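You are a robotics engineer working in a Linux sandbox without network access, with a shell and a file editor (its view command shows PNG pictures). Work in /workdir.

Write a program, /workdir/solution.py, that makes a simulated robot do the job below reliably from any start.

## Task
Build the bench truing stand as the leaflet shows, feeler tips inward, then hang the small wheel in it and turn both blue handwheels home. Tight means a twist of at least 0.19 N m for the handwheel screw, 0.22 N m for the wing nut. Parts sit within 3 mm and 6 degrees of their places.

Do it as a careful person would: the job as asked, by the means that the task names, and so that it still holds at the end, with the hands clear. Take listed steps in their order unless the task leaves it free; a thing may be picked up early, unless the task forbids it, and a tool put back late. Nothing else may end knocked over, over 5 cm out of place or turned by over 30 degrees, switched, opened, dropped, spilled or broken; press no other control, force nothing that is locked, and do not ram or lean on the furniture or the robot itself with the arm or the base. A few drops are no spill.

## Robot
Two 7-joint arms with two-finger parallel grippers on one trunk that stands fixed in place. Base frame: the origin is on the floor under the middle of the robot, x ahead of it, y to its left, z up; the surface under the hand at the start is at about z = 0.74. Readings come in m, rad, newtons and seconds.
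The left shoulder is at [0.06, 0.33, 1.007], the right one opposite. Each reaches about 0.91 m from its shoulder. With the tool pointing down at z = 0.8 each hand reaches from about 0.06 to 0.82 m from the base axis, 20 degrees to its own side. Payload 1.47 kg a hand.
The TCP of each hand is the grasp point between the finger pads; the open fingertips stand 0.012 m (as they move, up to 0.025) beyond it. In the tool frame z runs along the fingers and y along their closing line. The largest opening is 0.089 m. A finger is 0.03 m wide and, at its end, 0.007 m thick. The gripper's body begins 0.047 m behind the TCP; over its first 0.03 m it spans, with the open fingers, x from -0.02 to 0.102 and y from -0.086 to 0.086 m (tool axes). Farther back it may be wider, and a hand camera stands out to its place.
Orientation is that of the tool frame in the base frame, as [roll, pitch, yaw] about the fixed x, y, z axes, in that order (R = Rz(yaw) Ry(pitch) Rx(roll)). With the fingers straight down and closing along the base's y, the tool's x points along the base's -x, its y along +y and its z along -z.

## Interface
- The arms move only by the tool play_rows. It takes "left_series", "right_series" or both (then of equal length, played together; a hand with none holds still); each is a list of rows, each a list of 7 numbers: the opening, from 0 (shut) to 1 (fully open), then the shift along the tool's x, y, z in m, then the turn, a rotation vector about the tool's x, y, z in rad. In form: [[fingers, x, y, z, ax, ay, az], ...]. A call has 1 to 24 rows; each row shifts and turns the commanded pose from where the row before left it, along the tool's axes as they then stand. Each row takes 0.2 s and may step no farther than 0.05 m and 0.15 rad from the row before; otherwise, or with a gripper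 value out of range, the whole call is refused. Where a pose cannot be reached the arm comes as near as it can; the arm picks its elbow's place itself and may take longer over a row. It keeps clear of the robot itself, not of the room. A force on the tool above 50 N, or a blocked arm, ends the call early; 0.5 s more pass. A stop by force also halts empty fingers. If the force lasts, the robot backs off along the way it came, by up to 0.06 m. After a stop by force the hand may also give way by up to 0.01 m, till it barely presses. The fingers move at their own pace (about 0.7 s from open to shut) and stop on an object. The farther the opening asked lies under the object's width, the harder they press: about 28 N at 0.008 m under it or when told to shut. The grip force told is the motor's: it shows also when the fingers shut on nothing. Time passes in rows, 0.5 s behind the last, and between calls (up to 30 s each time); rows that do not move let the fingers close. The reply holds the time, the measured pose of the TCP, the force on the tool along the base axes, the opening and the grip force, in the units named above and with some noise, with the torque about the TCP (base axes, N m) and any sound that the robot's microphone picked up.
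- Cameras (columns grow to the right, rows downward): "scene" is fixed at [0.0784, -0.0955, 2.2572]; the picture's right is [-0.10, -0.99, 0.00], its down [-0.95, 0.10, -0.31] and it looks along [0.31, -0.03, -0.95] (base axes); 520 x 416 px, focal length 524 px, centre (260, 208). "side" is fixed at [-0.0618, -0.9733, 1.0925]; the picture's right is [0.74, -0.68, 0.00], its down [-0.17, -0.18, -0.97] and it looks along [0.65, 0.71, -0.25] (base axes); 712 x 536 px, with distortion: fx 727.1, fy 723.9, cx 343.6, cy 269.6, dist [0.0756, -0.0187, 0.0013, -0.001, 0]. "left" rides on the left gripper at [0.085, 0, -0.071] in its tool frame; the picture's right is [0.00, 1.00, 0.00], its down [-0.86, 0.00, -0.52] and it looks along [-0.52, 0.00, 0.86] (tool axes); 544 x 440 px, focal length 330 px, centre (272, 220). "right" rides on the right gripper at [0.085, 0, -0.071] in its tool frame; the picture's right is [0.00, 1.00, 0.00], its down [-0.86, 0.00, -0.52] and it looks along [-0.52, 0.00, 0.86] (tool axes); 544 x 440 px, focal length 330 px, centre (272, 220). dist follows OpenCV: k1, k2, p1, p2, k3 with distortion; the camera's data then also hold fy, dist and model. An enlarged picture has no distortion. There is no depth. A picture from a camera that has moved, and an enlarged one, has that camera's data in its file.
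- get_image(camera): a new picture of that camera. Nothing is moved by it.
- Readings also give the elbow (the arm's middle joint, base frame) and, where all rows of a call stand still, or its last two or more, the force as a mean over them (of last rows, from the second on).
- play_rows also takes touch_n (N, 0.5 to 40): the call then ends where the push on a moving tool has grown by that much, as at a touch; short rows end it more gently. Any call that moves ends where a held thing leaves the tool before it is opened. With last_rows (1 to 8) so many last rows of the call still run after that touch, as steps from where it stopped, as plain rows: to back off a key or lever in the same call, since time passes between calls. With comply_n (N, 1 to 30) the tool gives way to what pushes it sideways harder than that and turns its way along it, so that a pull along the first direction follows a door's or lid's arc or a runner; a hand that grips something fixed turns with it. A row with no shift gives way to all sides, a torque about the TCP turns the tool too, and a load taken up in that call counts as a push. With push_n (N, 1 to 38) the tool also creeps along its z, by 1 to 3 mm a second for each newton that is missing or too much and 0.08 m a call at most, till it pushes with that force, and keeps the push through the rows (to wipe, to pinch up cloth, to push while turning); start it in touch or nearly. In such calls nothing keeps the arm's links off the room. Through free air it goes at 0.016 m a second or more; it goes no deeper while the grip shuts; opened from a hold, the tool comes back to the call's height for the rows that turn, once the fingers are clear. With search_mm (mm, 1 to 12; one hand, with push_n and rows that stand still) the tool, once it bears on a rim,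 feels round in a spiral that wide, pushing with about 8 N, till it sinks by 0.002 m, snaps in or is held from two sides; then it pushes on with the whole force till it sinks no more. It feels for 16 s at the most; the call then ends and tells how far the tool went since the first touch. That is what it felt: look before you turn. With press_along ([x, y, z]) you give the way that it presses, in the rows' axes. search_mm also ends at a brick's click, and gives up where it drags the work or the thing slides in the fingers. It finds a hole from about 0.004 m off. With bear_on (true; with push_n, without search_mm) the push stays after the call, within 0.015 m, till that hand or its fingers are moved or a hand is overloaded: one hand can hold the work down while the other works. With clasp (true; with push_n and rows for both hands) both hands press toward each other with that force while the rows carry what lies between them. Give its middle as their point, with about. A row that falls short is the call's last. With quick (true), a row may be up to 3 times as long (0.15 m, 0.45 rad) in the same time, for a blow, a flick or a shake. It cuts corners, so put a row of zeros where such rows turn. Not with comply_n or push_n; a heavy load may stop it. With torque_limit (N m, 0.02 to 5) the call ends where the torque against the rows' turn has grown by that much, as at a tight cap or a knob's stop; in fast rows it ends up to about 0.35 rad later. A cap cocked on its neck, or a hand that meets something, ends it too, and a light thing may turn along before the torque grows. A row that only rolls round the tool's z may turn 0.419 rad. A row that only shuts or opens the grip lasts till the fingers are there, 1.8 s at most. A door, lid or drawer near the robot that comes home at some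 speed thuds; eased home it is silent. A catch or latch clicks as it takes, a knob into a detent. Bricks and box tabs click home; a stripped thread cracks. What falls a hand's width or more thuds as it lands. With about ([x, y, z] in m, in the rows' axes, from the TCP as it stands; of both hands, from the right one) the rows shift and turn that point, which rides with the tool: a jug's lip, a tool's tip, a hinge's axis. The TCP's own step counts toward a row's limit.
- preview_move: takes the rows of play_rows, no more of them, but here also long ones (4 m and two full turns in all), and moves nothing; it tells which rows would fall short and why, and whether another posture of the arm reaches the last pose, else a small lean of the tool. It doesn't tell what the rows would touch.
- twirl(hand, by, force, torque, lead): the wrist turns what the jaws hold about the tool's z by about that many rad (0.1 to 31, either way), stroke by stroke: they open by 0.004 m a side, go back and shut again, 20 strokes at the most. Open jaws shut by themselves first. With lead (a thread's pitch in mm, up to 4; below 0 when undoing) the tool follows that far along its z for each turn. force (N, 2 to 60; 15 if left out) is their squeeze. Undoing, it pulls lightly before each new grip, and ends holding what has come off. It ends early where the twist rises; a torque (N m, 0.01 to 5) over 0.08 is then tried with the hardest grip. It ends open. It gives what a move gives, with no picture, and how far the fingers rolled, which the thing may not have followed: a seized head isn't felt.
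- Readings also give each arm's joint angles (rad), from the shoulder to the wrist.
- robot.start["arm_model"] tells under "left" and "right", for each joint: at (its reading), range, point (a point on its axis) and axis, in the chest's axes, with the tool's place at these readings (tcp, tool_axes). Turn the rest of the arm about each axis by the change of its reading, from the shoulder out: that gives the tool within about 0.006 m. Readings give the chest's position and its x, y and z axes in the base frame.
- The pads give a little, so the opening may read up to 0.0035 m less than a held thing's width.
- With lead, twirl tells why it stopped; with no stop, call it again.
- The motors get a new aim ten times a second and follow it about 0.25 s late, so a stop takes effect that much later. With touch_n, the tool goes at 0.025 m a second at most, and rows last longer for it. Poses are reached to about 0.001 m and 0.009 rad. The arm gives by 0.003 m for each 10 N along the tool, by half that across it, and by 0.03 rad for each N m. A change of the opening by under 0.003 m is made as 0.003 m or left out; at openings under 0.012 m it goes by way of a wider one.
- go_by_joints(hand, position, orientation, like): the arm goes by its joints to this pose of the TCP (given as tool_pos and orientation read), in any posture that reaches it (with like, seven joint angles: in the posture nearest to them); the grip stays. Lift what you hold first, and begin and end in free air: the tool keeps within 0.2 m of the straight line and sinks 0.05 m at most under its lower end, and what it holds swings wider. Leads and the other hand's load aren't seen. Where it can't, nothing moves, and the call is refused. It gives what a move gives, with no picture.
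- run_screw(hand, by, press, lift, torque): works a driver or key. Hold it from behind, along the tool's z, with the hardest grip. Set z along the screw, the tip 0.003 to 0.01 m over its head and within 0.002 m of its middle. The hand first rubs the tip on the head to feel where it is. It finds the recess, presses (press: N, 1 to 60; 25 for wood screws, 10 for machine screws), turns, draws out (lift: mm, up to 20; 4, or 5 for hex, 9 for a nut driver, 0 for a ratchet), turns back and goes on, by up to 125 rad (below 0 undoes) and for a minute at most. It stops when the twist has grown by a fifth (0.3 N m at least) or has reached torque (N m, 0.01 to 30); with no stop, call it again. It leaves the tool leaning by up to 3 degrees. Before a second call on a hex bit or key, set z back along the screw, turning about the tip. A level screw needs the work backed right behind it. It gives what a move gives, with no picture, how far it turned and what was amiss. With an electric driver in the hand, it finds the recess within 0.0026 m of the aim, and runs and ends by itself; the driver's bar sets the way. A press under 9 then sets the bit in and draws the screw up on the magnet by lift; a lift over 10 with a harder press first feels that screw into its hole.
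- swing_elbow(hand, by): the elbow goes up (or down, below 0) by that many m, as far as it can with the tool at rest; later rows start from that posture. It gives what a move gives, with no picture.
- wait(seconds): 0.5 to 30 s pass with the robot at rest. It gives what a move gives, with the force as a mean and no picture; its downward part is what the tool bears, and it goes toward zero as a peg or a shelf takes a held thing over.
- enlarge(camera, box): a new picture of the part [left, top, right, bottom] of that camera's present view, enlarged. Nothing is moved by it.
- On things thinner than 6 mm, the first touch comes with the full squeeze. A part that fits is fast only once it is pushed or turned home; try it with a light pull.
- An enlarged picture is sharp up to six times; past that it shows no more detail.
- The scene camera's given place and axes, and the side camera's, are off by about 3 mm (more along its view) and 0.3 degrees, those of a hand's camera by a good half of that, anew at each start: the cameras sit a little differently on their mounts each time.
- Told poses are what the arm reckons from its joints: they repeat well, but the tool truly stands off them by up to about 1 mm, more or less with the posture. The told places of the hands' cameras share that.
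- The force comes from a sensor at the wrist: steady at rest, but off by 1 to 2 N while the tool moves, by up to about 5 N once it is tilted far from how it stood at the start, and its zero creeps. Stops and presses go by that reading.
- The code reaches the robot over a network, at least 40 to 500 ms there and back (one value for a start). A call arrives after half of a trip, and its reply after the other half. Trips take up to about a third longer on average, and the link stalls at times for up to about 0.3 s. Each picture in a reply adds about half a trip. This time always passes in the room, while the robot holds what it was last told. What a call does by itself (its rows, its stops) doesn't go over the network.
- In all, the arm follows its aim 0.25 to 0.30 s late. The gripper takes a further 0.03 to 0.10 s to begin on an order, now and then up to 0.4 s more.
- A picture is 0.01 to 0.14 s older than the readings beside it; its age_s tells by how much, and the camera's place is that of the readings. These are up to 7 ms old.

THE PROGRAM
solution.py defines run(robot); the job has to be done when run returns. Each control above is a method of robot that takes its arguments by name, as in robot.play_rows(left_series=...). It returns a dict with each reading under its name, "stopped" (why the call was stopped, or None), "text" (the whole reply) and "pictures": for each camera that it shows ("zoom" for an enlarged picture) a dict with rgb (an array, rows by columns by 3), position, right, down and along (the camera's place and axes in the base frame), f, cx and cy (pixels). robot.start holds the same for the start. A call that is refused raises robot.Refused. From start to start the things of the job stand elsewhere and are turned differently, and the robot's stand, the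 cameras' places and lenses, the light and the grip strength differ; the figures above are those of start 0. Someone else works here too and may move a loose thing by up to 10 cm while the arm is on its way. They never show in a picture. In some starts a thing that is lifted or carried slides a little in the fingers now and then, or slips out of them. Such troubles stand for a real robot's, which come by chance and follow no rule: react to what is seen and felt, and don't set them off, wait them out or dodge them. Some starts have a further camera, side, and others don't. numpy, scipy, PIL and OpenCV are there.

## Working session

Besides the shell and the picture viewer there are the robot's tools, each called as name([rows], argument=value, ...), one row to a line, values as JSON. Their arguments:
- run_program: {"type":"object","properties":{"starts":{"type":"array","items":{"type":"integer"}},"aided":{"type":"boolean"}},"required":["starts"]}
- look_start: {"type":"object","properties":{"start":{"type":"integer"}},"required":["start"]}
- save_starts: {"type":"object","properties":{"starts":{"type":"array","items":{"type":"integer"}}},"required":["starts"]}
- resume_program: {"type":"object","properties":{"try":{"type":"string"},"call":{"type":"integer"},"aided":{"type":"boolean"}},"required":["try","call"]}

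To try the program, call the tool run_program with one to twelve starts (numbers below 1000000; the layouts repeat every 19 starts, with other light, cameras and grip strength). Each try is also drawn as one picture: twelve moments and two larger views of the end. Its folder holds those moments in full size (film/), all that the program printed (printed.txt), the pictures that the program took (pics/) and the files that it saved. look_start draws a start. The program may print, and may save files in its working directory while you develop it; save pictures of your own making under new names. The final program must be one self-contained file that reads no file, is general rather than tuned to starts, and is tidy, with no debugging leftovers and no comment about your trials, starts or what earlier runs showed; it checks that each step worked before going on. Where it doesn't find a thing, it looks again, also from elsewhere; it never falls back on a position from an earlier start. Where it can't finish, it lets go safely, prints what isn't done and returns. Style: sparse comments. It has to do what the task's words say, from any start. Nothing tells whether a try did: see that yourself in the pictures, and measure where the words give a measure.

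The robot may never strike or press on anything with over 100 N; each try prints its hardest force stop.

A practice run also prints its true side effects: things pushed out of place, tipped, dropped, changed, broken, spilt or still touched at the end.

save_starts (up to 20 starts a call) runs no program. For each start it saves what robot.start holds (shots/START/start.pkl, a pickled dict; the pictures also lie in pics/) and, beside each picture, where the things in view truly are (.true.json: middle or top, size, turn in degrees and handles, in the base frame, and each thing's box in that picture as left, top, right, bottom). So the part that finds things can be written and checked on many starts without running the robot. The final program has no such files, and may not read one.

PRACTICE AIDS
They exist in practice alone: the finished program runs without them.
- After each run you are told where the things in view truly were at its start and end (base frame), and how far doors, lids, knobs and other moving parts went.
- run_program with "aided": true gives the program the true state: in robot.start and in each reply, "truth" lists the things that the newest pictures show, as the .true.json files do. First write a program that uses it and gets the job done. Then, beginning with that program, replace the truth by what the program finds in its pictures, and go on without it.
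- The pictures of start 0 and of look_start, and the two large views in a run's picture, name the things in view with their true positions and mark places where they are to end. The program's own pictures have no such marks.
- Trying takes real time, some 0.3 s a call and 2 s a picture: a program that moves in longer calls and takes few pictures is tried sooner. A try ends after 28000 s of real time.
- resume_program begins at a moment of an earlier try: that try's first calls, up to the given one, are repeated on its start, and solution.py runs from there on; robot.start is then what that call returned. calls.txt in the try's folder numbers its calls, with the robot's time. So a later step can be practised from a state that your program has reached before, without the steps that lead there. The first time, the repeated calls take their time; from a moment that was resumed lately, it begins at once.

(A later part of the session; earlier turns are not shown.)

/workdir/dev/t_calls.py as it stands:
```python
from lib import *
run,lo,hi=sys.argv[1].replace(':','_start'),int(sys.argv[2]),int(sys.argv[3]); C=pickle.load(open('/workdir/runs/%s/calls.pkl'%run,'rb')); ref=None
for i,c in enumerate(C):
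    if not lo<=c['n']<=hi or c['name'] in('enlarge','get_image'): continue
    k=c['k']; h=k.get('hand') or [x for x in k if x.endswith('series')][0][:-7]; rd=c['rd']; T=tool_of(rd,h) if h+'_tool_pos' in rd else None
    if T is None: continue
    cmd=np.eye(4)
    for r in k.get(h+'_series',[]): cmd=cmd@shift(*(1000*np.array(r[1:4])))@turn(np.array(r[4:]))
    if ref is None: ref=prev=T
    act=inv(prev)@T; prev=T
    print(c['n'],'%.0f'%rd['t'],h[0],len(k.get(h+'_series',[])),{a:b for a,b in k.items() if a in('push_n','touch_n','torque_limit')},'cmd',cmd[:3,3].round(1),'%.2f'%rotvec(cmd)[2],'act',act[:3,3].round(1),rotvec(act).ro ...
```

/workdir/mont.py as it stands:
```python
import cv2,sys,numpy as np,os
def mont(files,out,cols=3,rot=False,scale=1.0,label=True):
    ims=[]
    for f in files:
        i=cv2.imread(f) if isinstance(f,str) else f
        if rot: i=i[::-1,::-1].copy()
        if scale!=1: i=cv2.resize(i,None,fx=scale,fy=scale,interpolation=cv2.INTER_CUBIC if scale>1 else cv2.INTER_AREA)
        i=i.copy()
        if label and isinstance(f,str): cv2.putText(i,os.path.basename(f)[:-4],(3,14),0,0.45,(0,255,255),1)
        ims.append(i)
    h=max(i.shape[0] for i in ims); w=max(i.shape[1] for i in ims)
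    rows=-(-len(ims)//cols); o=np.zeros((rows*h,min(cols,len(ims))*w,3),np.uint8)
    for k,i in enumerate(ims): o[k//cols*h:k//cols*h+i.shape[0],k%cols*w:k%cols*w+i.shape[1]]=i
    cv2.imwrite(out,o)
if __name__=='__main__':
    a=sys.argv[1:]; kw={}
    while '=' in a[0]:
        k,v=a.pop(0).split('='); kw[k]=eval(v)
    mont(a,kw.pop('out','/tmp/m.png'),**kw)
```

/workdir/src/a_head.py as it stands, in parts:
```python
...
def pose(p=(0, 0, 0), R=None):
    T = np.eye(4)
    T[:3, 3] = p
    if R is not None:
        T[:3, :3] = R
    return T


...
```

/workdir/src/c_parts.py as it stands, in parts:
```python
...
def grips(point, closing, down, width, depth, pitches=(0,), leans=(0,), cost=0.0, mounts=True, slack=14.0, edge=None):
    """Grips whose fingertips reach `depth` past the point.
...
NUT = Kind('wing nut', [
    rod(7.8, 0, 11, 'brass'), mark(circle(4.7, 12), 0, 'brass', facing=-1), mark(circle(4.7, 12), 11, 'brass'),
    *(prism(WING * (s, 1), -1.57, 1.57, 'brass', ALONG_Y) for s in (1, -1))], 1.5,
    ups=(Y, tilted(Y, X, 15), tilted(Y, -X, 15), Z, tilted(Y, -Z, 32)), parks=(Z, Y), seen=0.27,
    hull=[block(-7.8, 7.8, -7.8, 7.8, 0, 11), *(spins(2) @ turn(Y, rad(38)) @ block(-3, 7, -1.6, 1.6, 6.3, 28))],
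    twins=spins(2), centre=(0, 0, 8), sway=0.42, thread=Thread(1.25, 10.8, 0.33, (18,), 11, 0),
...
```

```bash
cd /workdir; ./lg 037:56 170 260 170; python3 dev/t_calls.py 037:56 205 230 2>&1 | tail -30
```

```text
170 held 0.63 0.63 (-0.1 -0.1 0.1) (-0 0.2 -0); stand 0.54 (0.2 -0.4 0.3) -0.24; aim (0.2 -0.6 1.3); 
175 in -2.10 (-0.8 0.3 -2.1) (-0.2 0.5 0.1); 
178 stand 0.61 (-0 0.8 -1) -0.21; mounted 0.76 0.60 0.00 (0.7 -1.4 3) 1.10; === site 6; plan wing nut right 3 False; 
184 relocate wing nut 0.51 (-0.4 0.1 -0) 0.26; 
190 floor (0.1 0.1 -3.1) (-0.1 0.4 0.3); 
191 gripped wing nut 39.60 (0.5 0.1 -1.9) (-0.5 0.6 3.5); 
195 held 0.71 0.71 (0 -0.2 0.1) (-0.1 -0 0.7); 
199 set down True (3.1 3 3 2.9) (0.2 -1.1 -0.6) (-0.3 0.2 0.3); 
202 relocate wing nut 0.10 (1.1 -0.9 0.1) 0.14; searched 0.33 (3.4 -2.6 0.1); plan wing nut right 0 True; 
206 relocate wing nut 0.52 (-1.1 0.5 0) 0.52; 
209 gripped wing nut 4.00 (0 -0.1 -0.3) (-0.4 0.7 0.1); 
214 held 0.31 0.29 (-1 -0.3 -0) (0 -0 -0.3); stand 0.59 (0.8 -2.6 -0.8) -0.15; aim (0.3 -1.7 0.1); 
216 held 0.26 0.22 (0 -0 -0) (0 -0 -0); stand 0.59 (-0.1 0.1 -0.3) 0.18; aim (-0 0.1 0.5); 
223 started (0.5 -0.5 -4.3) (-2.4 -1.2 5.6) 0.06; 
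227 TROUBLE the right arm did not arrive (None); === site trouble; 
228 reply go_by_joints stopped (right hand): the arm was blocked; TROUBLE the wing nut has left the fingers; === site trouble; 
232 seek wing nut (432 245 820) [(((391 244 770)), ((0 0 1)))]; plan wing nut right 0 True; 
235 relocate wing nut 0.12 (1.1 -1.1 -0) 0.52; searched 0.22 (8.7 -8.4 0); 
243 seek wing nut (391 244 770) [(((397 244 770)), ((-0 0 1)))]; plan wing nut right 0 True; 
251 relocate wing nut 0.12 (-0.4 0.5 -0) 4.40; searched 0.31 (1.2 -6.7 -0); 
255 blocked (0.2 1.6 18.2); 
257 plan wing nut right 0 True; 
259 relocate wing nut 0.27 (1 -0.1 0) 2.82; searched 0.30 (3.9 -2.5 0); 
205 412 r 0 {} cmd [0. 0. 0.] 0.00 act [0. 0. 0.] [0. 0. 0.] at [0. 0. 0.] F [-0.  1.  0.] g14.4 [ 0.61 -0.06  0.1   2.49  0.01  0.71 -0.35] 
207 414 r 3 {} cmd [-0.1 -1.1 38.5] 0.01 act [ 0.6 -0.9 37.9] [-0.    0.01  0.01] at [ -0.6   1.  -37.9] F [-0.  1.  0.] g14.4 [ 0.61  0.04  0.11  2.52 -0.    0.58 -0.33] 
208 416 r 5 {'touch_n': 4} cmd [0.  0.  9.5] 0.00 act [-0.7 -0.1  9.6] [-0.  0.  0.] at [ -1.    0.5 -47.5] F [-0.  1. -0.] g14.4 [ 0.61  0.06  0.11  2.53 -0.01  0.55 -0.32] 
209 417 r 1 {} cmd [0. 0. 0.] 0.00 act [-0.   0.   0.1] [0. 0. 0.] at [ -1.    0.5 -47.6] F [-0.  1.  0.] g4.0 [ 0.61  0.06  0.11  2.53 -0.01  0.55 -0.32] 
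210 419 r 5 {} cmd [ -0.  -0. -48.] 0.00 act [  1.1  -0.3 -48.1] [ 0. -0.  0.] at [-0.7  1.4  0.5] F [-0.  1. -0.] g4.0 [ 0.61 -0.06  0.11  2.49  0.01  0.71 -0.34] 
211 422 r 0 {} cmd [0. 0. 0.] 0.00 act [  52.3  -50.7 -274.6] [-0.    0.   -0.76] at [-17.1  72.1 275.2] F [-0.  0. -1.] g4.0 [ 0.8  -0.14  0.06  1.76  0.01  1.53 -0.94] 
212 425 r 0 {} cmd [0. 0. 0.] 0.00 act [190.1 188.2 142.4] [-0.17  0.07 -0.64] at [122.6 300.4 133.1] F [-0.  0. -0.] g4.0 [ 0.9   0.69  0.04  1.08 -0.02  1.19 -1.51] 
213 426 r 0 {} cmd [0. 0. 0.] 0.00 act [ -3.6 -23.7 121.7] [ 0.18 -0.01 -0.  ] at [123.1 297.9   9.1] F [-0.  1. -0.] g4.0 [ 0.9   0.96  0.05  0.92 -0.04  1.26 -1.5 ] 
215 430 r 0 {} cmd [0. 0. 0.] 0.00 act [-2.  -0.7 21.8] [0. 0. 0.] at [124.2 296.1 -12.7] F [-0.  1. -0.] g4.0 [ 0.9   0.97  0.05  0.97 -0.04  1.2  -1.51] 
217 434 r 1 {} cmd [0.1 0.1 6. ] -0.00 act [1.  0.2 7.5] [ 0. -0. -0.] at [123.5 296.9 -20.2] F [-0.  1. -0.] g4.0 [ 0.9   0.98  0.05  0.97 -0.04  1.19 -1.5 ] 
218 435 r 1 {} cmd [-0.3 -0.  -1.1] 0.00 act [-0.2  0.1 -2.3] [ 0.01  0.01 -0.  ] at [123.7 296.9 -17.9] F [-0.  1. -0.] g4.0 [ 0.89  0.99  0.06  0.95 -0.04  1.21 -1.51] 
219 436 r 1 {} cmd [-0.1 -0.2  1.2] 0.00 act [-0.4 -0.1  1.6] [-0.01 -0.01  0.01] at [123.9 296.6 -19.5] F [-0.  1.  0.] g4.0 [ 0.9   0.98  0.05  0.98 -0.04  1.19 -1.5 ] 
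220 438 r 1 {} cmd [ 0.2 -0.1 -0.4] -0.01 act [ 0.3  0.  -0.1] [ 0.    0.   -0.01] at [123.7 296.8 -19.4] F [-0.  1.  0.] g4.0 [ 0.9   0.98  0.05  0.98 -0.04  1.19 -1.5 ] 
221 440 r 9 {'touch_n': 2.5} cmd [-0.   0.   8.5] -0.00 act [-0.1 -0.2  6.6] [0. 0. 0.] at [123.6 296.6 -26. ] F [-0.  1.  0.] g4.0 [ 0.89  0.98  0.05  0.98 -0.05  1.18 -1.5 ]  row 9 (right hand): the force on the to
222 442 r 2 {'touch_n': 2.5} cmd [0.  0.1 1.6] 0.00 act [-0.2  0.2  0. ] [ 0.01  0.   -0.  ] at [123.9 296.6 -26. ] F [-0.  1.  1.] g4.0 [ 0.89  0.99  0.06  0.96 -0.04  1.19 -1.51]  row 2 (right hand): the force on the to
223 446 r 16 {'push_n': 4, 'torque_limit': 0.15} cmd [0. 0. 0.] 3.14 act [-0.5 -0.1  0.9] [-0.01 -0.   -3.14] at [124.2 296.2 -26.9] F [-2. -1.  6.] g4.0 [ 1.12  1.03 -0.4   0.96  0.38  1.22  1.46] 
224 448 r 6 {'touch_n': 2.5} cmd [-0.  0. -4.] 0.00 act [0. 0. 0.] [ 0.  0. -0.] at [124.2 296.2 -26.9] F [-0.  2. -2.] g4.0 [ 1.12  1.02 -0.4   0.97  0.38  1.22  1.46] 
225 451 r 8 {} cmd [0. 0. 0.] -3.14 act [-0.6  0.1 -0.6] [-0.01 -0.   -3.14] at [123.7 296.5 -26.3] F [-1.  1. -3.] g4.0 [ 0.86  0.99  0.12  0.97 -0.1   1.19 -1.48] 
226 453 r 5 {} cmd [ 0.1 -0.  -9. ] 0.00 act [-0.1 -0.1 -0. ] [0. 0. 0.] at [123.7 296.4 -26.3] F [  4.   8. -16.] g4.0 [ 0.86  0.99  0.12  0.97 -0.1   1.19 -1.48] 
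227 454 r 0 {} cmd [0. 0. 0.] 0.00 act [ 3.5 -4.5 -4. ] [ 0.03  0.01 -0.  ] at [118.1 295.2 -22.2] F [  4.  12. -22.] g4.0 [ 0.91  0.99  0.03  0.94 -0.    1.23 -1.52] 
228 456 r 0 {} cmd [0. 0. 0.] 0.00 act [ 48.3 -12.3 -24. ] [-0.08 -0.02  0.01] at [ 74.  317.1   2.9] F [ 4. -1.  5.] g0.0 [ 0.96  0.84  0.07  1.16 -0.07  1.1  -1.4 ] ight hand): the arm was blocked; the com
229 458 r 1 {} cmd [0. 0. 0.] 0.00 act [  7.2 -14.4  26. ] [ 0.05 -0.   -0.01] at [ 60.  311.7 -23.7] F [1. 2. 1.] g10.8 [ 0.97  0.87  0.07  1.18 -0.06  1.1  -1.4 ] 
230 461 r 0 {} cmd [0. 0. 0.] 0.00 act [   9.6  -43.2 -126.8] [-0.55  0.43  1.3 ] at [ 25.  285.5 103.3] F [-0.  1.  0.] g10.8 [ 1.04  0.24 -0.02  2.06 -0.44  0.23  0.32] 
```

```bash
cd /workdir; ./lg 037:50 0 1000 130 | tail -70 | cut -c1-420
```

```text
193 gripped wing nut 34.80 (0.3 0.6 -1.8) (0.1 0.9 2.5); 
198 held 0.66 0.68 (-0.5 -0 0.1) (-0.2 -0 0); 
205 set down True (0.1 0.1 0.2 0.3) (-0.4 0.3 0) (-0.7 -0.2 0.4); 
208 relocate wing nut 0.57 (-0.9 -1.5 -0) 15.14; plan wing nut right 3 False; 
212 relocate wing nut 0.58 (-0.3 -0.1 0) 0.06; 
221 floor (-0 0.3 -3) (0.4 0.4 0.6); 
222 gripped wing nut 39.60 (0.2 0.7 -1.5) (0 0.4 3); 
227 held 0.74 0.73 (-0.4 -0.1 0.1) (0.1 -0.1 -0.6); 
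231 set down True (-6.3 2.6 4.4 5.2) (0.3 -0.4 -0.4) (-1 0.1 0.4); 
234 relocate wing nut 0.63 (2.5 -3.7 0) 5.32; plan wing nut left 0 True; 
242 relocate wing nut 0.60 (0.8 -1.1 0) 0.60; 
245 gripped wing nut 4.00 (-0.3 0.1 0.2) (-0.1 0.3 -0.1); 
250 held 0.30 0.28 (-0.1 -0.1 -0) (0 -0.1 -0.2); stand 0.57 (0.9 -0 -0.9) 0.25; aim (0.9 0.1 -0.8); 
252 held 0.31 0.28 (0 -0 -0) (0 -0 -0); stand 0.52 (0.2 -0.5 -0.8) -0.05; aim (0.3 -0.5 0.1); 
259 started (-0.1 0.1 -3.1) (-1.6 1.4 3.3) 0.01; 
304 === site 7; plan wing nut right 28 False; 
310 relocate wing nut 0.00 (1.2 0 -0) 0.63; searched 0.00 (1.2 0 -0); 
331 review base 0.82 (); review tray 0.66 [((629 -347 754))]; review wheel 0.58 (); review handwheel 0.54 [((435 -271 775))]; review handwheel 0.58 [((447 281 773))]; review wing nut 0.00 [((811 -400 748))]; plan wing nut right 28 False; 
335 relocate wing nut 0.70 (-0.1 0.4 -0) 1.34; 
345 floor (0.7 -0.1 -2.8) (0.1 -0.2 1.3); 
346 gripped wing nut 29.20 (0.6 1.1 -1.3) (0.4 0.7 3.5); 
348 plan wing nut right 28 False; 
350 relocate wing nut 0.70 (3 -0.9 0) 6.00; 
362 floor (-0.4 -0.4 -2.5) (-0.2 0.4 1.4); 
363 gripped wing nut 29.60 (-0.4 -0.3 -1.3) (0.4 0.4 2.8); 
365 plan wing nut right 68 False; 
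368 relocate wing nut 0.05 (3.6 6.8 0) 9.15; searched 0.45 (11.4 4.5 0); plan wing nut right 56 False; 
370 relocate wing nut 0.71 (0.1 0.3 -0) 0.06; 
377 floor (-0.4 -0.4 -2.8) (0.4 0.2 0.8); 
378 gripped wing nut 25.20 (-0.1 0.4 -1.3) (0.1 1.4 2.5); 
384 relocate wing nut 0.50 (2.6 -2.3 0) 11.84; 
391 drag (-27.5 47.6 0) (0.8 0.1 -1.9); 
394 relocate wing nut 0.00 (1.3 -0.3 0) 5.37; searched 0.00 (1.3 -0.3 0); 
397 seek wing nut (805 -358 748) [(((832 -406 748)), ((-0.3 1 -0)))]; plan wing nut right 28 False; 
400 relocate wing nut 0.63 (0.6 0.2 -0) 0.10; 
407 floor (0.1 0.3 -2.6) (-0.1 0.3 1.2); 
408 gripped wing nut 30.40 (0.5 -0.6 -0.4) (-0.3 -0.3 3.1); 
410 plan wing nut right 28 False; 
412 relocate wing nut 0.13 (-1.1 2 0) 5.24; searched 0.54 (5.5 5.1 0); plan wing nut right 28 False; 
414 relocate wing nut 0.56 (0.1 0.1 -0) 0.15; 
421 floor (0.4 -0.9 -2.7) (0.3 0.2 0.8); 
422 gripped wing nut 29.60 (0.1 -1.2 -1.3) (0.9 -1.1 3); 
424 plan wing nut right 56 False; 
427 relocate wing nut 0.67 (3.4 -1.5 0) 0.40; TROUBLE the wing nut cannot be taken; === site trouble; plan wing nut right 29 False; 
430 relocate wing nut 0.49 (-0.2 -1 -0) 0.23; 
434 floor (-0 -0.3 -2.9) (0.6 0.4 1); 
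435 gripped wing nut 29.60 (-0.2 -0.5 -1.2) (0.3 0.3 3.3); 
441 relocate wing nut 0.00 (-1.2 -0.6 0) 2.21; searched 0.00 (-1.2 -0.6 0); 
445 seek wing nut (839 -401 748) [(((870 -354 748)), ((0.3 1 -0)))]; plan wing nut right 3 False; 
449 relocate wing nut 0.55 (-0.1 0.9 -0.1) 1.06; 
457 floor (0.4 -0.1 -3.2) (0.2 0.1 1); 
458 gripped wing nut 39.60 (0.8 0 -1.6) (1.4 1.1 2.9); 
463 held 0.67 0.67 (-0.8 -0.2 0) (0.2 -0.1 -1.4); 
467 set down True (4.1 4.1 4.2 4.3) (0.6 0.5 0.1) (-0.9 0.2 1.3); 
470 relocate wing nut 0.12 (1.1 0.2 0.1) 0.41; searched 0.28 (3.4 -1.2 0.1); plan wing nut right 0 True; 
474 relocate wing nut 0.54 (-0.2 -0.6 0) 0.65; 
483 gripped wing nut 4.00 (-0.4 0.4 -0.4) (0.9 0.3 0.4); 
487 held 0.26 0.26 (0.1 -0.1 -0) (0 -0.1 -0.1); stand 0.53 (-1.9 1.3 -0.7) 0.00; aim (-1.9 1.2 0.1); 
489 held 0.27 0.30 (0 0.1 -0) (-0 -0.1 0.1); stand 0.57 (-0.2 0.3 -0.7) -0.46; aim (-0.2 0.3 0); 
496 started (0.7 0.6 -3.5) (0.5 0.7 2.7) 0.02; 
539 === site 8; TROUBLE no hand can bring the wing nut to its place; === site trouble; 
543 seek wing nut (870 -354 748) [(((870 -354 748)), ((0.3 1 0)))]; TROUBLE no hand can bring the wing nut to its place; === site trouble; 
545 seek wing nut (870 -354 748) [(((870 -354 748)), ((0.3 1 0)))]; TROUBLE no hand can bring the wing nut to its place; === site trouble; 
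547 seek wing nut (870 -354 748) [(((870 -354 748)), ((0.3 1 -0)))]; TROUBLE no hand can bring the wing nut to its place; === site trouble; 
549 seek wing nut (870 -354 748) [(((870 -354 748)), ((0.3 1 0)))]; TROUBLE no hand can bring the wing nut to its place; === site trouble; 
551 seek wing nut (870 -354 748) [(((870 -354 748)), ((0.3 1 0)))]; TROUBLE no hand can bring the wing nut to its place; === site trouble; 
553 seek wing nut (870 -354 748) [(((870 -354 748)), ((0.3 1 0)))]; TROUBLE no hand can bring the wing nut to its place; === site trouble; 
555 seek wing nut (870 -354 748) [(((870 -354 748)), ((0.3 1 0)))]; TROUBLE no hand can bring the wing nut to its place; === site trouble; 
557 seek wing nut (870 -354 748) [(((870 -354 748)), ((0.3 1 0)))]; TROUBLE no hand can bring the wing nut to its place; === site trouble; 
559 seek wing nut (870 -354 748) [(((870 -354 748)), ((0.3 1 0)))]; TROUBLE no hand can bring the wing nut to its place; === site trouble; Traceback (most recent call last):; <run_path>.Trouble: no hand can bring the wing nut to its place; During handling of the above exception, another exception occurred:; 
```

```bash
cd /workdir; ./mm 3 0.8 037_start50/ov_0335* 037_start50/ov_0350* 037_start50/ov_0370* 037_start50/ov_0384* 037_start50/ov_0394_rel* 037_start50/ov_0400*; python3 dev/t_calls.py 037:50 332 348 | cut -c1-220; python3 dev/t_calls.py 037:50 380 394 | cut -c1-220; cat > /tmp/a.py <<'E'
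from lib import *
for i in (28,29,56,68,3): 
    g=NUT.grips[i]; print(i,g.width,g.depth,g.cost,g.pose[:3].round(2).tolist())
print(len(NUT.grips))
E
cd dev; python3 /tmp/a.py 2>&1 || PYTHONPATH=. python3 /tmp/a.py
```

```text
['ov_0335_relocate.png', 'ov_0350_relocate.png', 'ov_0370_relocate.png', 'ov_0384_relocate.png', 'ov_0394_relocate.png', 'ov_0400_relocate.png']
332 624 r 1 {} cmd [0. 0. 0.] 0.00 act [0. 0. 0.] [0. 0. 0.] at [0. 0. 0.] F [ 0. -0.  0.] g48.4 [-0.23 -0.4  -0.01  2.37  0.01  0.51 -0.01] 
333 625 r 0 {} cmd [0. 0. 0.] 0.00 act [ 49.3 -45.5 162.3] [ 0.11 -0.09 -0.19] at [146.6  12.9 -95.9] F [0. 0. 1.] g48.4 [-0.14  0.19 -0.03  1.96  0.2   0.42 -0.31] 
334 628 r 0 {} cmd [0. 0. 0.] 0.00 act [-24.1 -29.3 205.7] [ 0.1  -0.06 -0.14] at [ 240.6   38.5 -281. ] F [0. 0. 0.] g48.4 [-0.16  0.78  0.06  1.58  0.35  0.3  -0.59] 
336 630 r 3 {} cmd [-0.1 -0.9 35.1] 0.02 act [-0.5 -0.2 34.3] [-0.01 -0.    0.02] at [ 257.2   41.4 -310.9] F [0. 0. 0.] g48.4 [-0.13  0.88  0.04  1.48  0.34  0.29 -0.55] 
337 630 r 1 {} cmd [ 0.7 -0.5  0.9] 0.00 act [ 0.8 -0.7  1.5] [0. 0. 0.] at [ 258.5   42.3 -311.8] F [ 0. -0.  1.] g48.4 [-0.13  0.89  0.04  1.47  0.34  0.29 -0.55] 
338 632 r 1 {} cmd [-0.1  0.3 -0.6] 0.00 act [ 0.8 -0.1 -1.2] [-0.01  0.    0.  ] at [ 258.6   42.4 -310.3] F [0. 0. 1.] g48.4 [-0.12  0.89  0.03  1.48  0.34  0.28 -0.54] 
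339 633 r 1 {} cmd [-0.9  0.3  0.6] -0.00 act [-0.7  0.3  1.2] [ 0.01 -0.   -0.  ] at [ 258.6   42.1 -311.7] F [1. 0. 1.] g48.4 [-0.13  0.89  0.04  1.47  0.34  0.29 -0.55] 
340 635 r 7 {'touch_n': 4} cmd [-0.  -0.2 12.9] 0.00 act [-0.7  0.9 11.9] [0. 0. 0.] at [ 264.    42.  -322.4] F [ 0. -0.  1.] g48.4 [-0.13  0.93  0.04  1.43  0.34  0.29 -0.55] 
341 636 r 1 {} cmd [ 0.6 -0.9  0.4] 0.00 act [ 0.7 -1.6  0.8] [0. 0. 0.] at [ 264.8   43.7 -322.7] F [0. 0. 1.] g48.4 [-0.13  0.93  0.04  1.43  0.34  0.29 -0.55] 
342 637 r 1 {} cmd [-0.2  0.7 -0.4] 0.00 act [-0.8  0.9 -0.1] [-0.01 -0.    0.  ] at [ 264.2   42.7 -323. ] F [0. 0. 1.] g48.4 [-0.11  0.93  0.02  1.43  0.33  0.29 -0.53] 
343 638 r 1 {} cmd [ 0.6 -0.2 -0.3] -0.00 act [ 1.6 -0.1 -0.8] [0.01 0.01 0.01] at [ 265.2   42.9 -321.5] F [0. 0. 0.] g48.4 [-0.13  0.93  0.04  1.43  0.34  0.29 -0.54] 
344 640 r 8 {'touch_n': 2} cmd [-3.  -0.   5.2] -0.00 act [-1.9  0.1  3.1] [0. 0. 0.] at [ 265.1   42.8 -325.1] F [0. 0. 1.] g48.4 [-0.13  0.94  0.04  1.43  0.34  0.28 -0.54]  row 6 (right hand): the force on the to
345 641 r 5 {'touch_n': 2} cmd [-2.1 -0.3  2.6] -0.01 act [-0.  -0.1  0.2] [ 0.   -0.01 -0.01] at [ 265.2   42.9 -325.3] F [ 0. -0.  1.] g48.4 [-0.12  0.94  0.03  1.42  0.33  0.3  -0.54]  row 4 (right hand): the force on
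346 643 r 1 {} cmd [0. 0. 0.] 0.00 act [ 0.8 -1.2 -1.3] [ 0.  0. -0.] at [ 265.1   44.1 -323.8] F [0. 1. 4.] g29.2 [-0.13  0.94  0.04  1.42  0.33  0.29 -0.55] 
347 644 r 1 {} cmd [0. 0. 0.] 0.00 act [-1.6  1.2  0.8] [-0.01  0.    0.01] at [ 264.3   42.8 -325.3] F [0. 0. 2.] g47.2 [-0.12  0.94  0.04  1.43  0.34  0.28 -0.54] 
348 646 r 4 {} cmd [  0.7   1.2 -50.8] -0.02 act [  2.3   1.  -50.3] [ 0.01  0.01 -0.02] at [ 241.5   38.8 -280.6] F [ 0. -0.  0.] g47.2 [-0.16  0.78  0.06  1.58  0.34  0.3  -0.58] 
380 707 r 4 {} cmd [  1.8   0.  -50.3] 0.01 act [0. 0. 0.] [0. 0. 0.] at [0. 0. 0.] F [ 0. -0.  1.] g43.2 [-0.15  0.84  0.04  1.46  0.2   0.34 -0.37] 
381 712 r 1 {} cmd [0. 0. 0.] 0.00 act [-0.2  0.1  0.3] [-0.01 -0.    0.01] at [ 0.  -0.1 -0.4] F [0. 0. 0.] g0.0 [-0.14  0.84  0.04  1.46  0.2   0.34 -0.36] 
382 715 r 0 {} cmd [0. 0. 0.] 0.00 act [ 10.8   4.3 -40.4] [-0.6   0.28  0.94] at [-10.2  -5.2  40.1] F [0. 0. 2.] g0.0 [ 0.09  0.81 -0.11  1.38 -0.92  0.69  1.77] 
383 717 r 0 {} cmd [0. 0. 0.] 0.00 act [-43.3 -38.    7.1] [-0.07 -0.07 -0.06] at [12.2 38.3  8.9] F [ 1. -0.  2.] g0.0 [ 0.16  1.02 -0.12  1.08 -0.72  0.88  1.59] 
385 719 r 4 {} cmd [ 4.2 -1.8 41.5] 0.00 act [ 5.8 -1.1 41.3] [-0.  0.  0.] at [ 28.6  12.  -19.1] F [ 0. -0.  2.] g0.0 [ 0.11  1.15 -0.12  0.93 -0.7   0.86  1.54] 
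386 720 r 1 {} cmd [ 2.5 -0.5  6.7] -0.00 act [ 1.8 -0.5  7.4] [-0.  0. -0.] at [ 32.1   7.  -23.6] F [ 0. -0.  2.] g0.0 [ 0.1   1.18 -0.12  0.9  -0.7   0.87  1.53] 
387 721 r 1 {} cmd [ 0.7 -0.  -0.7] -0.00 act [ 0.9  0.2 -0.8] [ 0.01  0.   -0.01] at [ 32.    6.7 -22.4] F [ 0. -0.  2.] g0.0 [ 0.1   1.17 -0.12  0.91 -0.7   0.86  1.52] 
388 722 r 1 {} cmd [-0.2 -0.2  0.1] 0.00 act [-1.  -1.2  0.1] [-0.01  0.01  0.01] at [ 32.7   7.9 -23.1] F [0. 1. 2.] g0.0 [ 0.1   1.18 -0.12  0.9  -0.7   0.86  1.53] 
389 724 r 8 {'touch_n': 2.5} cmd [-7.1  0.   8.4] -0.00 act [-3.2  0.1  5.4] [ 0. -0. -0.] at [ 33.2   6.9 -29.3] F [ 0. -0.  2.] g0.0 [ 0.1   1.19 -0.12  0.89 -0.7   0.86  1.53]  row 8 (right hand): the force on the to
390 725 r 3 {'touch_n': 2.5} cmd [-3.2  0.9  3. ] 0.00 act [-0.6  0.5 -0.3] [0. 0. 0.] at [ 32.4   7.2 -29.5] F [ 0. -0.  2.] g0.0 [ 0.1   1.19 -0.12  0.9  -0.7   0.86  1.54]  row 3 (right hand): the force on the to
391 727 r 3 {'touch_n': 2.5} cmd [-2.6  0.4  3.2] 0.00 act [ 0.3 -0.3  0.3] [ 0. -0.  0.] at [ 32.9   7.  -29.6] F [ 0. -0.  2.] g0.0 [ 0.1   1.19 -0.12  0.89 -0.7   0.86  1.53]  row 3 (right hand): the force on the to
392 731 r 19 {'push_n': 3} cmd [-42.    0.  -35.5] 0.00 act [-45.7   0.5 -32. ] [-0.   -0.01 -0.  ] at [  4.7  54.9 -34.6] F [ 0. -0.  1.] g0.0 [ 0.2   1.08 -0.14  1.1  -0.72  0.83  1.65] 
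393 733 r 5 {} cmd [  0.3   2.2 -56.6] 0.00 act [  0.    1.8 -56.5] [0.01 0.   0.  ] at [-14.8  85.4   8.8] F [ 0. -0.  1.] g0.0 [ 0.26  0.93 -0.14  1.23 -0.73  0.87  1.68] 
Traceback (most recent call last):
  File "/tmp/a.py", line 1, in <module>
    from lib import *
ModuleNotFoundError: No module named 'lib'Traceback (most recent call last):
  File "/tmp/a.py", line 1, in <module>
    from lib import *
  File "/workdir/dev/lib.py", line 3, in <module>
    for f in sorted(glob.glob('/workdir/src/[a-z]_*.py')): exec(compile(open(f).read(),f,'exec'))
                                                           ~~~~^^^^^^^^^^^^^^^^^^^^^^^^^^^^^^^^^^
  File "/workdir/src/a_head.py", line 10, in <module>
    import cv2
ModuleNotFoundError: No module named 'cv2'
```

View /tmp/m.png

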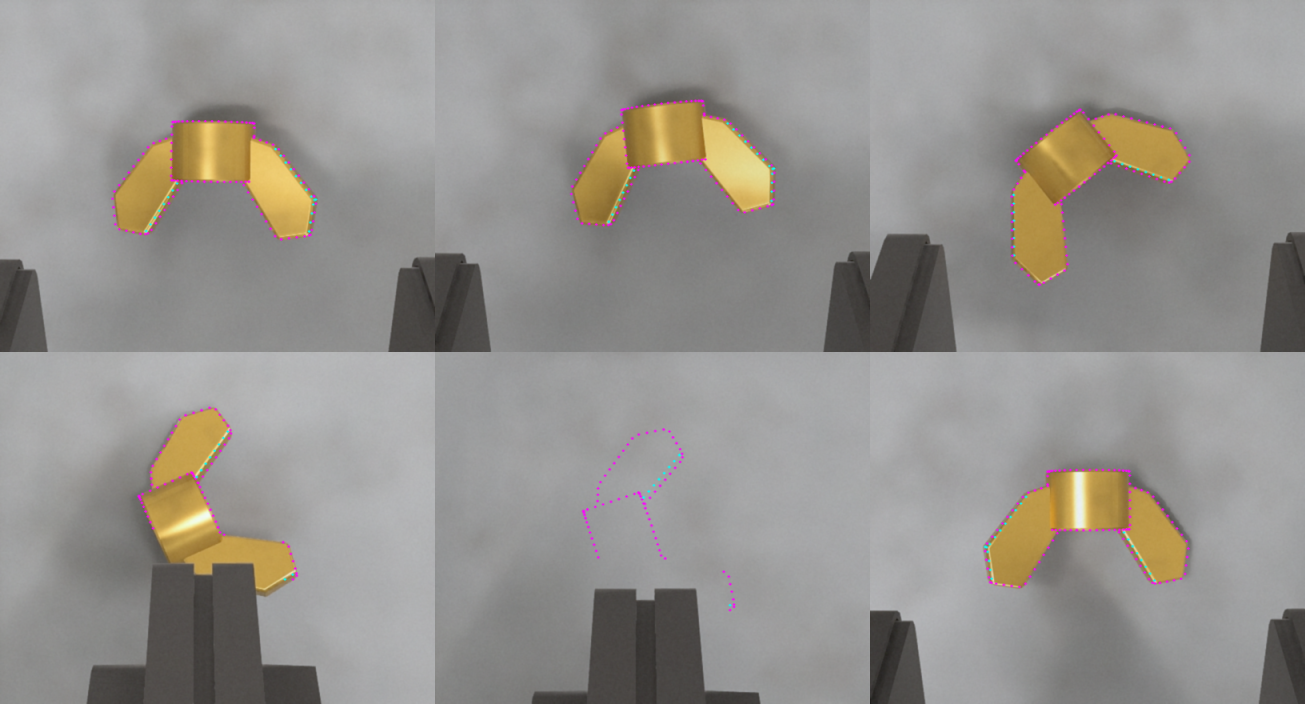

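```bash
cd /workdir; ./lg 037:47 128 165 170; ./lg 037:53 325 350 170; ./lg 037:57 196 222 170; grep -h -B2 -A1 "limit\|above" runs/037_start52/log.txt | grep -v "torque grew" | cut -c1-200 | head -40
```

```text
130 stand 0.49 (0.2 -0.1 -0.3) 0.04; mounted 0.69 0.45 0.00 (-0.3 -0.3 0.1) 0.23; === site 4; plan washer right 2 True; 
136 relocate washer 0.73 (-0.2 0.1 0) 0.01; 
139 gripped washer 23.20 (0.1 0.3 0.1) (0.1 0.4 0); 
142 held 0.28 0.43 (-0.4 0.1 -2.7) (0.9 -2.8 0.1); stand 0.64 (0.3 -1.4 0.2) -0.05; aim (0.1 -1 -2.2); TROUBLE the washer cannot be lined up with its place; === site trouble; 
144 held 0.43 0.44 (-0.5 -0.2 0) (0 0.1 0); 
153 set down True (0.8 0.8 0.8 0.8) (0 -0.7 0.4) (0.4 0.3 0.4); 
156 relocate washer 0.75 (0.2 -1.5 0) 0.01; plan washer right 2 True; 
159 relocate washer 0.75 (-0.2 -0.1 -0) 0.01; 
165 gripped washer 23.90 (0.5 -0.4 0.2) (0 0.8 -0.3); 

328 relocate wing nut 0.58 (-1.3 -1.3 0) 0.27; 
337 gripped wing nut 4.00 (0.4 0.2 -0.4) (-0.3 0.4 -0.9); 
341 held 0.29 0.20 (-0.3 -0.2 -0) (-0 -0.1 -0.2); stand 0.62 (-4.8 0.7 -0.2) -0.71; aim (-4.5 0.8 0.1); 
343 held 0.28 0.44 (-0.3 0.3 1.5) (0.4 5.3 0.5); stand 0.61 (-0 -0 -0.1) -0.00; aim (1.1 1.9 1.5); TROUBLE the wing nut cannot be lined up with its place; === site trouble; 
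347 held 0.19 0.23 (-0.1 -0.2 0) (-0 0 -0.2); 

196 relocate wing nut 0.66 (-3.5 1.5 -0) 0.59; plan wing nut right 0 True; 
200 relocate wing nut 0.51 (-1.2 0.8 0) 0.70; 
203 gripped wing nut 4.00 (0 0.1 -0) (-0.3 -0.2 0.2); 
207 held 0.22 0.21 (-0.5 -0.7 -0) (0 -0 -0.7); stand 0.58 (-1.5 -0.1 0) 0.07; aim (-1.3 0.8 -0.6); 
209 held 0.24 0.37 (0.1 -0.1 2.4) (0.1 -60.8 1.4); stand 0.54 (0.1 -0.2 -0.1) 0.25; aim (13 -13.2 -8.5); TROUBLE the wing nut cannot be lined up with its place; === site trouble; 
212 held 0.39 0.38 (0.3 -0 -0) (-0.1 0 0); 
216 set down True (7.9 7.9 7.9 7.9) (-0.3 -0.4 -0.9) (-0.6 -0.1 1.1); 
219 relocate wing nut 0.05 (-1.9 0 0) 4.93; searched 0.54 (15.5 -7.7 0); plan wing nut right 0 True; 
222 relocate wing nut 0.56 (-2 -0.8 0) 0.22; 
[195 326s] gripped wing nut 34.50 [ 0.32  0.08 -1.73] [0.  0.2 2.4]
[202 339s] held 0.52 0.52 [-0.54  0.2   0.08] [-0.15  0.05 -1.13]
[205 344s]   reply play_rows stopped in row 7 (right hand): the force on the tool passed its limit at 50 N (the readings are from after the stop)  
[205 344s] set down True [0.1  0.1  0.11 0.11] [ 0.02 -0.42  0.83] [-0.2  0.  -0.2]
--
[216 363s] relocate wing nut 0.69 [-0.2  -0.62  0.04] 0.14
[223 373s] floor [-0.07 -0.14 -2.56] [0.2 0.2 0.5]
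[224 374s]   reply play_rows stopped in row 1 (left hand): the force on the tool passed its limit at 50 N (the readings are from after the stop)  
[224 374s] gripped wing nut 39.10 [ 0.33 -0.84 -0.86] [-0.1  0.3  1. ]
--
[316 569s] gripped wing nut 40.00 [ 0.15  0.49 -1.59] [-0.3 -0.7  1.8]
[322 577s] held 0.43 0.41 [-0.33  0.19 -0.08] [-0.01 -0.09  0.1 ]
[325 583s]   reply play_rows stopped in row 6 (right hand): the force on the tool passed its limit at 50 N (the readings are from after the stop)  
[325 583s] set down True [0.26 0.26 0.25 0.25] [-0.01 -0.55  1.27] [ 0.  -0.2 -0.2]
--
[331 590s] relocate wing nut 0.53 [-0.02  0.26 -0.01] 0.10
[337 598s] floor [ 0.05  0.77 -1.94] [0.1 0.2 0.4]
[338 600s]   reply play_rows stopped in row 1 (right hand): the force on the tool passed its limit at 50 N (the readings are from after the stop)  
[338 600s] gripped wing nut 39.10 [ 0.05  0.27 -0.34] [ 0.8 -0.1  0.6]
```

```bash
cd /workdir; ls runs/037_start52 | grep -v "^ov_\|^state"; ./mm 3 0.8 037_start53/ov_0341* 037_start53/ov_0343* 037_start53/ov_0349* 037_start57/ov_0207* 037_start57/ov_0209* 037_start47/ov_0142*;  python3 dev/t_calls.py 037:52 201 207 | cut -c1-200;  python3 dev/t_calls.py 037:52 220 226 | cut -c1-200; ./lg 037:53 343 375
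```

```text
calls.pkl
calls.txt
film
film.png
log.txt
pics
printed.txt
shots.pkl
solution.py
['ov_0341_aim.png', 'ov_0343_aim.png', 'ov_0207_aim.png', 'ov_0209_aim.png', 'ov_0142_aim.png']
201 339 r 0 {} cmd [0. 0. 0.] 0.00 act [0. 0. 0.] [0. 0. 0.] at [0. 0. 0.] F [-0. -0. -1.] g34.5 [ 0.72 -0.11  0.05  2.61  0.3   0.6   1.69] 
203 341 r 2 {} cmd [ 4.9 -0.1 23.2] 0.02 act [ 5.1  0.2 22.8] [0.   0.01 0.02] at [  0.3  -0.9 -23.3] F [ 0.  0. -1.] g34.5 [ 0.72 -0.04  0.06  2.62  0.32  0.52  1.7 ] 
204 343 r 6 {'touch_n': 3} cmd [ 3.6 -0.  20.7] 0.00 act [ 3.9 -0.2 20.7] [ 0. -0.  0.] at [  0.6  -1.2 -44.4] F [ 0. -0. -1.] g34.5 [0.72 0.03 0.06 2.62 0.36 0.45 1.66] 
205 344 r 7 {'touch_n': 2.5} cmd [ 1.3 -0.   7.4] 0.00 act [0.7 0.3 3.7] [-0.  0. -0.] at [  0.4  -1.4 -48.2] F [-0.  0. -0.] g34.5 [0.72 0.04 0.07 2.63 0.37 0.44 1.65]  row 7 (right hand): the force 
206 346 r 1 {} cmd [0. 0. 0.] 0.00 act [0.  0.  0.2] [0. 0. 0.] at [  0.4  -1.4 -48.4] F [-0.  0. -0.] g43.2 [0.72 0.04 0.07 2.63 0.37 0.44 1.65] 
207 347 r 4 {} cmd [  0.4  -0.2 -48. ] 0.00 act [  0.5  -0.6 -48.2] [0. 0. 0.] at [ 4.1 -9.1 -1. ] F [-0. -0. -1.] g43.2 [ 0.7  -0.12  0.05  2.62  0.29  0.6   1.7 ] 
220 369 l 1 {} cmd [-0.2 -0.1 -0.5] -0.00 act [0. 0. 0.] [0. 0. 0.] at [0. 0. 0.] F [0. 0. 0.] g50.5 [ 0.97  0.31  0.02  2.23 -0.02  0.61  0.52] 
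221 370 l 1 {} cmd [0.6 0.4 0.7] 0.01 act [0.4 0.7 1.1] [-0.01  0.    0.01] at [ 0.  -0.8 -1.1] F [0. 0. 0.] g50.5 [ 0.96  0.31  0.02  2.23 -0.01  0.6   0.49] 
222 372 l 8 {'touch_n': 2} cmd [0. 0. 6.] -0.00 act [ 0.2 -0.2  2.2] [ 0.  0. -0.] at [ 0.3 -0.7 -3.3] F [0. 0. 1.] g50.5 [ 0.96  0.31  0.02  2.23 -0.01  0.6   0.49]  row 6 (left hand): the force on t
223 373 l 5 {'touch_n': 2} cmd [ 0.  -0.1  3.4] -0.00 act [0.  0.1 0. ] [0. 0. 0.] at [ 0.3 -0.8 -3.3] F [0. 0. 0.] g50.5 [ 0.96  0.31  0.02  2.23 -0.01  0.6   0.49]  row 3 (left hand): the force on t
224 374 l 1 {} cmd [0. 0. 0.] 0.00 act [ 0.7  0.4 -1.7] [0. 0. 0.] at [ 0.7 -1.5 -1.6] F [-0.  0.  1.] g39.1 [ 0.96  0.31  0.02  2.23 -0.01  0.6   0.49]  row 1 (left hand): the force on the too
225 376 l 5 {} cmd [  0.    0.1 -48. ] 0.00 act [ -0.8  -0.7 -48.2] [-0. -0.  0.] at [ 0.4 -0.4 46.6] F [0. 0. 0.] g39.1 [ 0.95  0.2   0.03  2.21 -0.    0.73  0.49] 
226 378 l 0 {} cmd [0. 0. 0.] 0.00 act [   0.7    1.9 -249.7] [ 0. -0. -0.] at [  0.5  -1.6 296.3] F [0. 0. 0.] g39.1 [ 0.92 -0.02  0.06  1.73  0.    1.43  0.48] 

343 held 0.28 0.44 (-0.3 0.3 1.5) (0.4 5.3 0.5); stand 0.61 (-0 -0 -0.1) -0.00; aim (1.1 1.9 1.5); TROUBLE the wing nut cannot be lined up with its place; === site trouble; 
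347 held 0.19 0.23 (-0.1 -0.2 0) (-0 0 -0.2); 
352 set down True (12.7 12.7 12.7 12.7) (0.2 0.3 -1.2) (-0.2 0.3 -0.7); 
355 relocate wing nut 0.59 (-0.2 -0.6 0) 0.20; plan wing nut left 0 True; 
358 relocate wing nut 0.58 (0.3 -0.5 0) 0.26; 
361 gripped wing nut 4.00 (0.1 -0.1 0.3) (-0.2 0.1 -0.8); 
366 held 0.27 0.35 (-0.5 -0.2 -0) (0 -0.1 -0.2); stand 0.61 (0.1 0.1 -0.4) -0.02; aim (0.5 0.4 -0.3); 
368 held 0.28 0.21 (-0 0.2 -0) (-0 -0 0.2); stand 0.59 (0.2 -0 0) 0.04; aim (0 0.1 0.4); 
```

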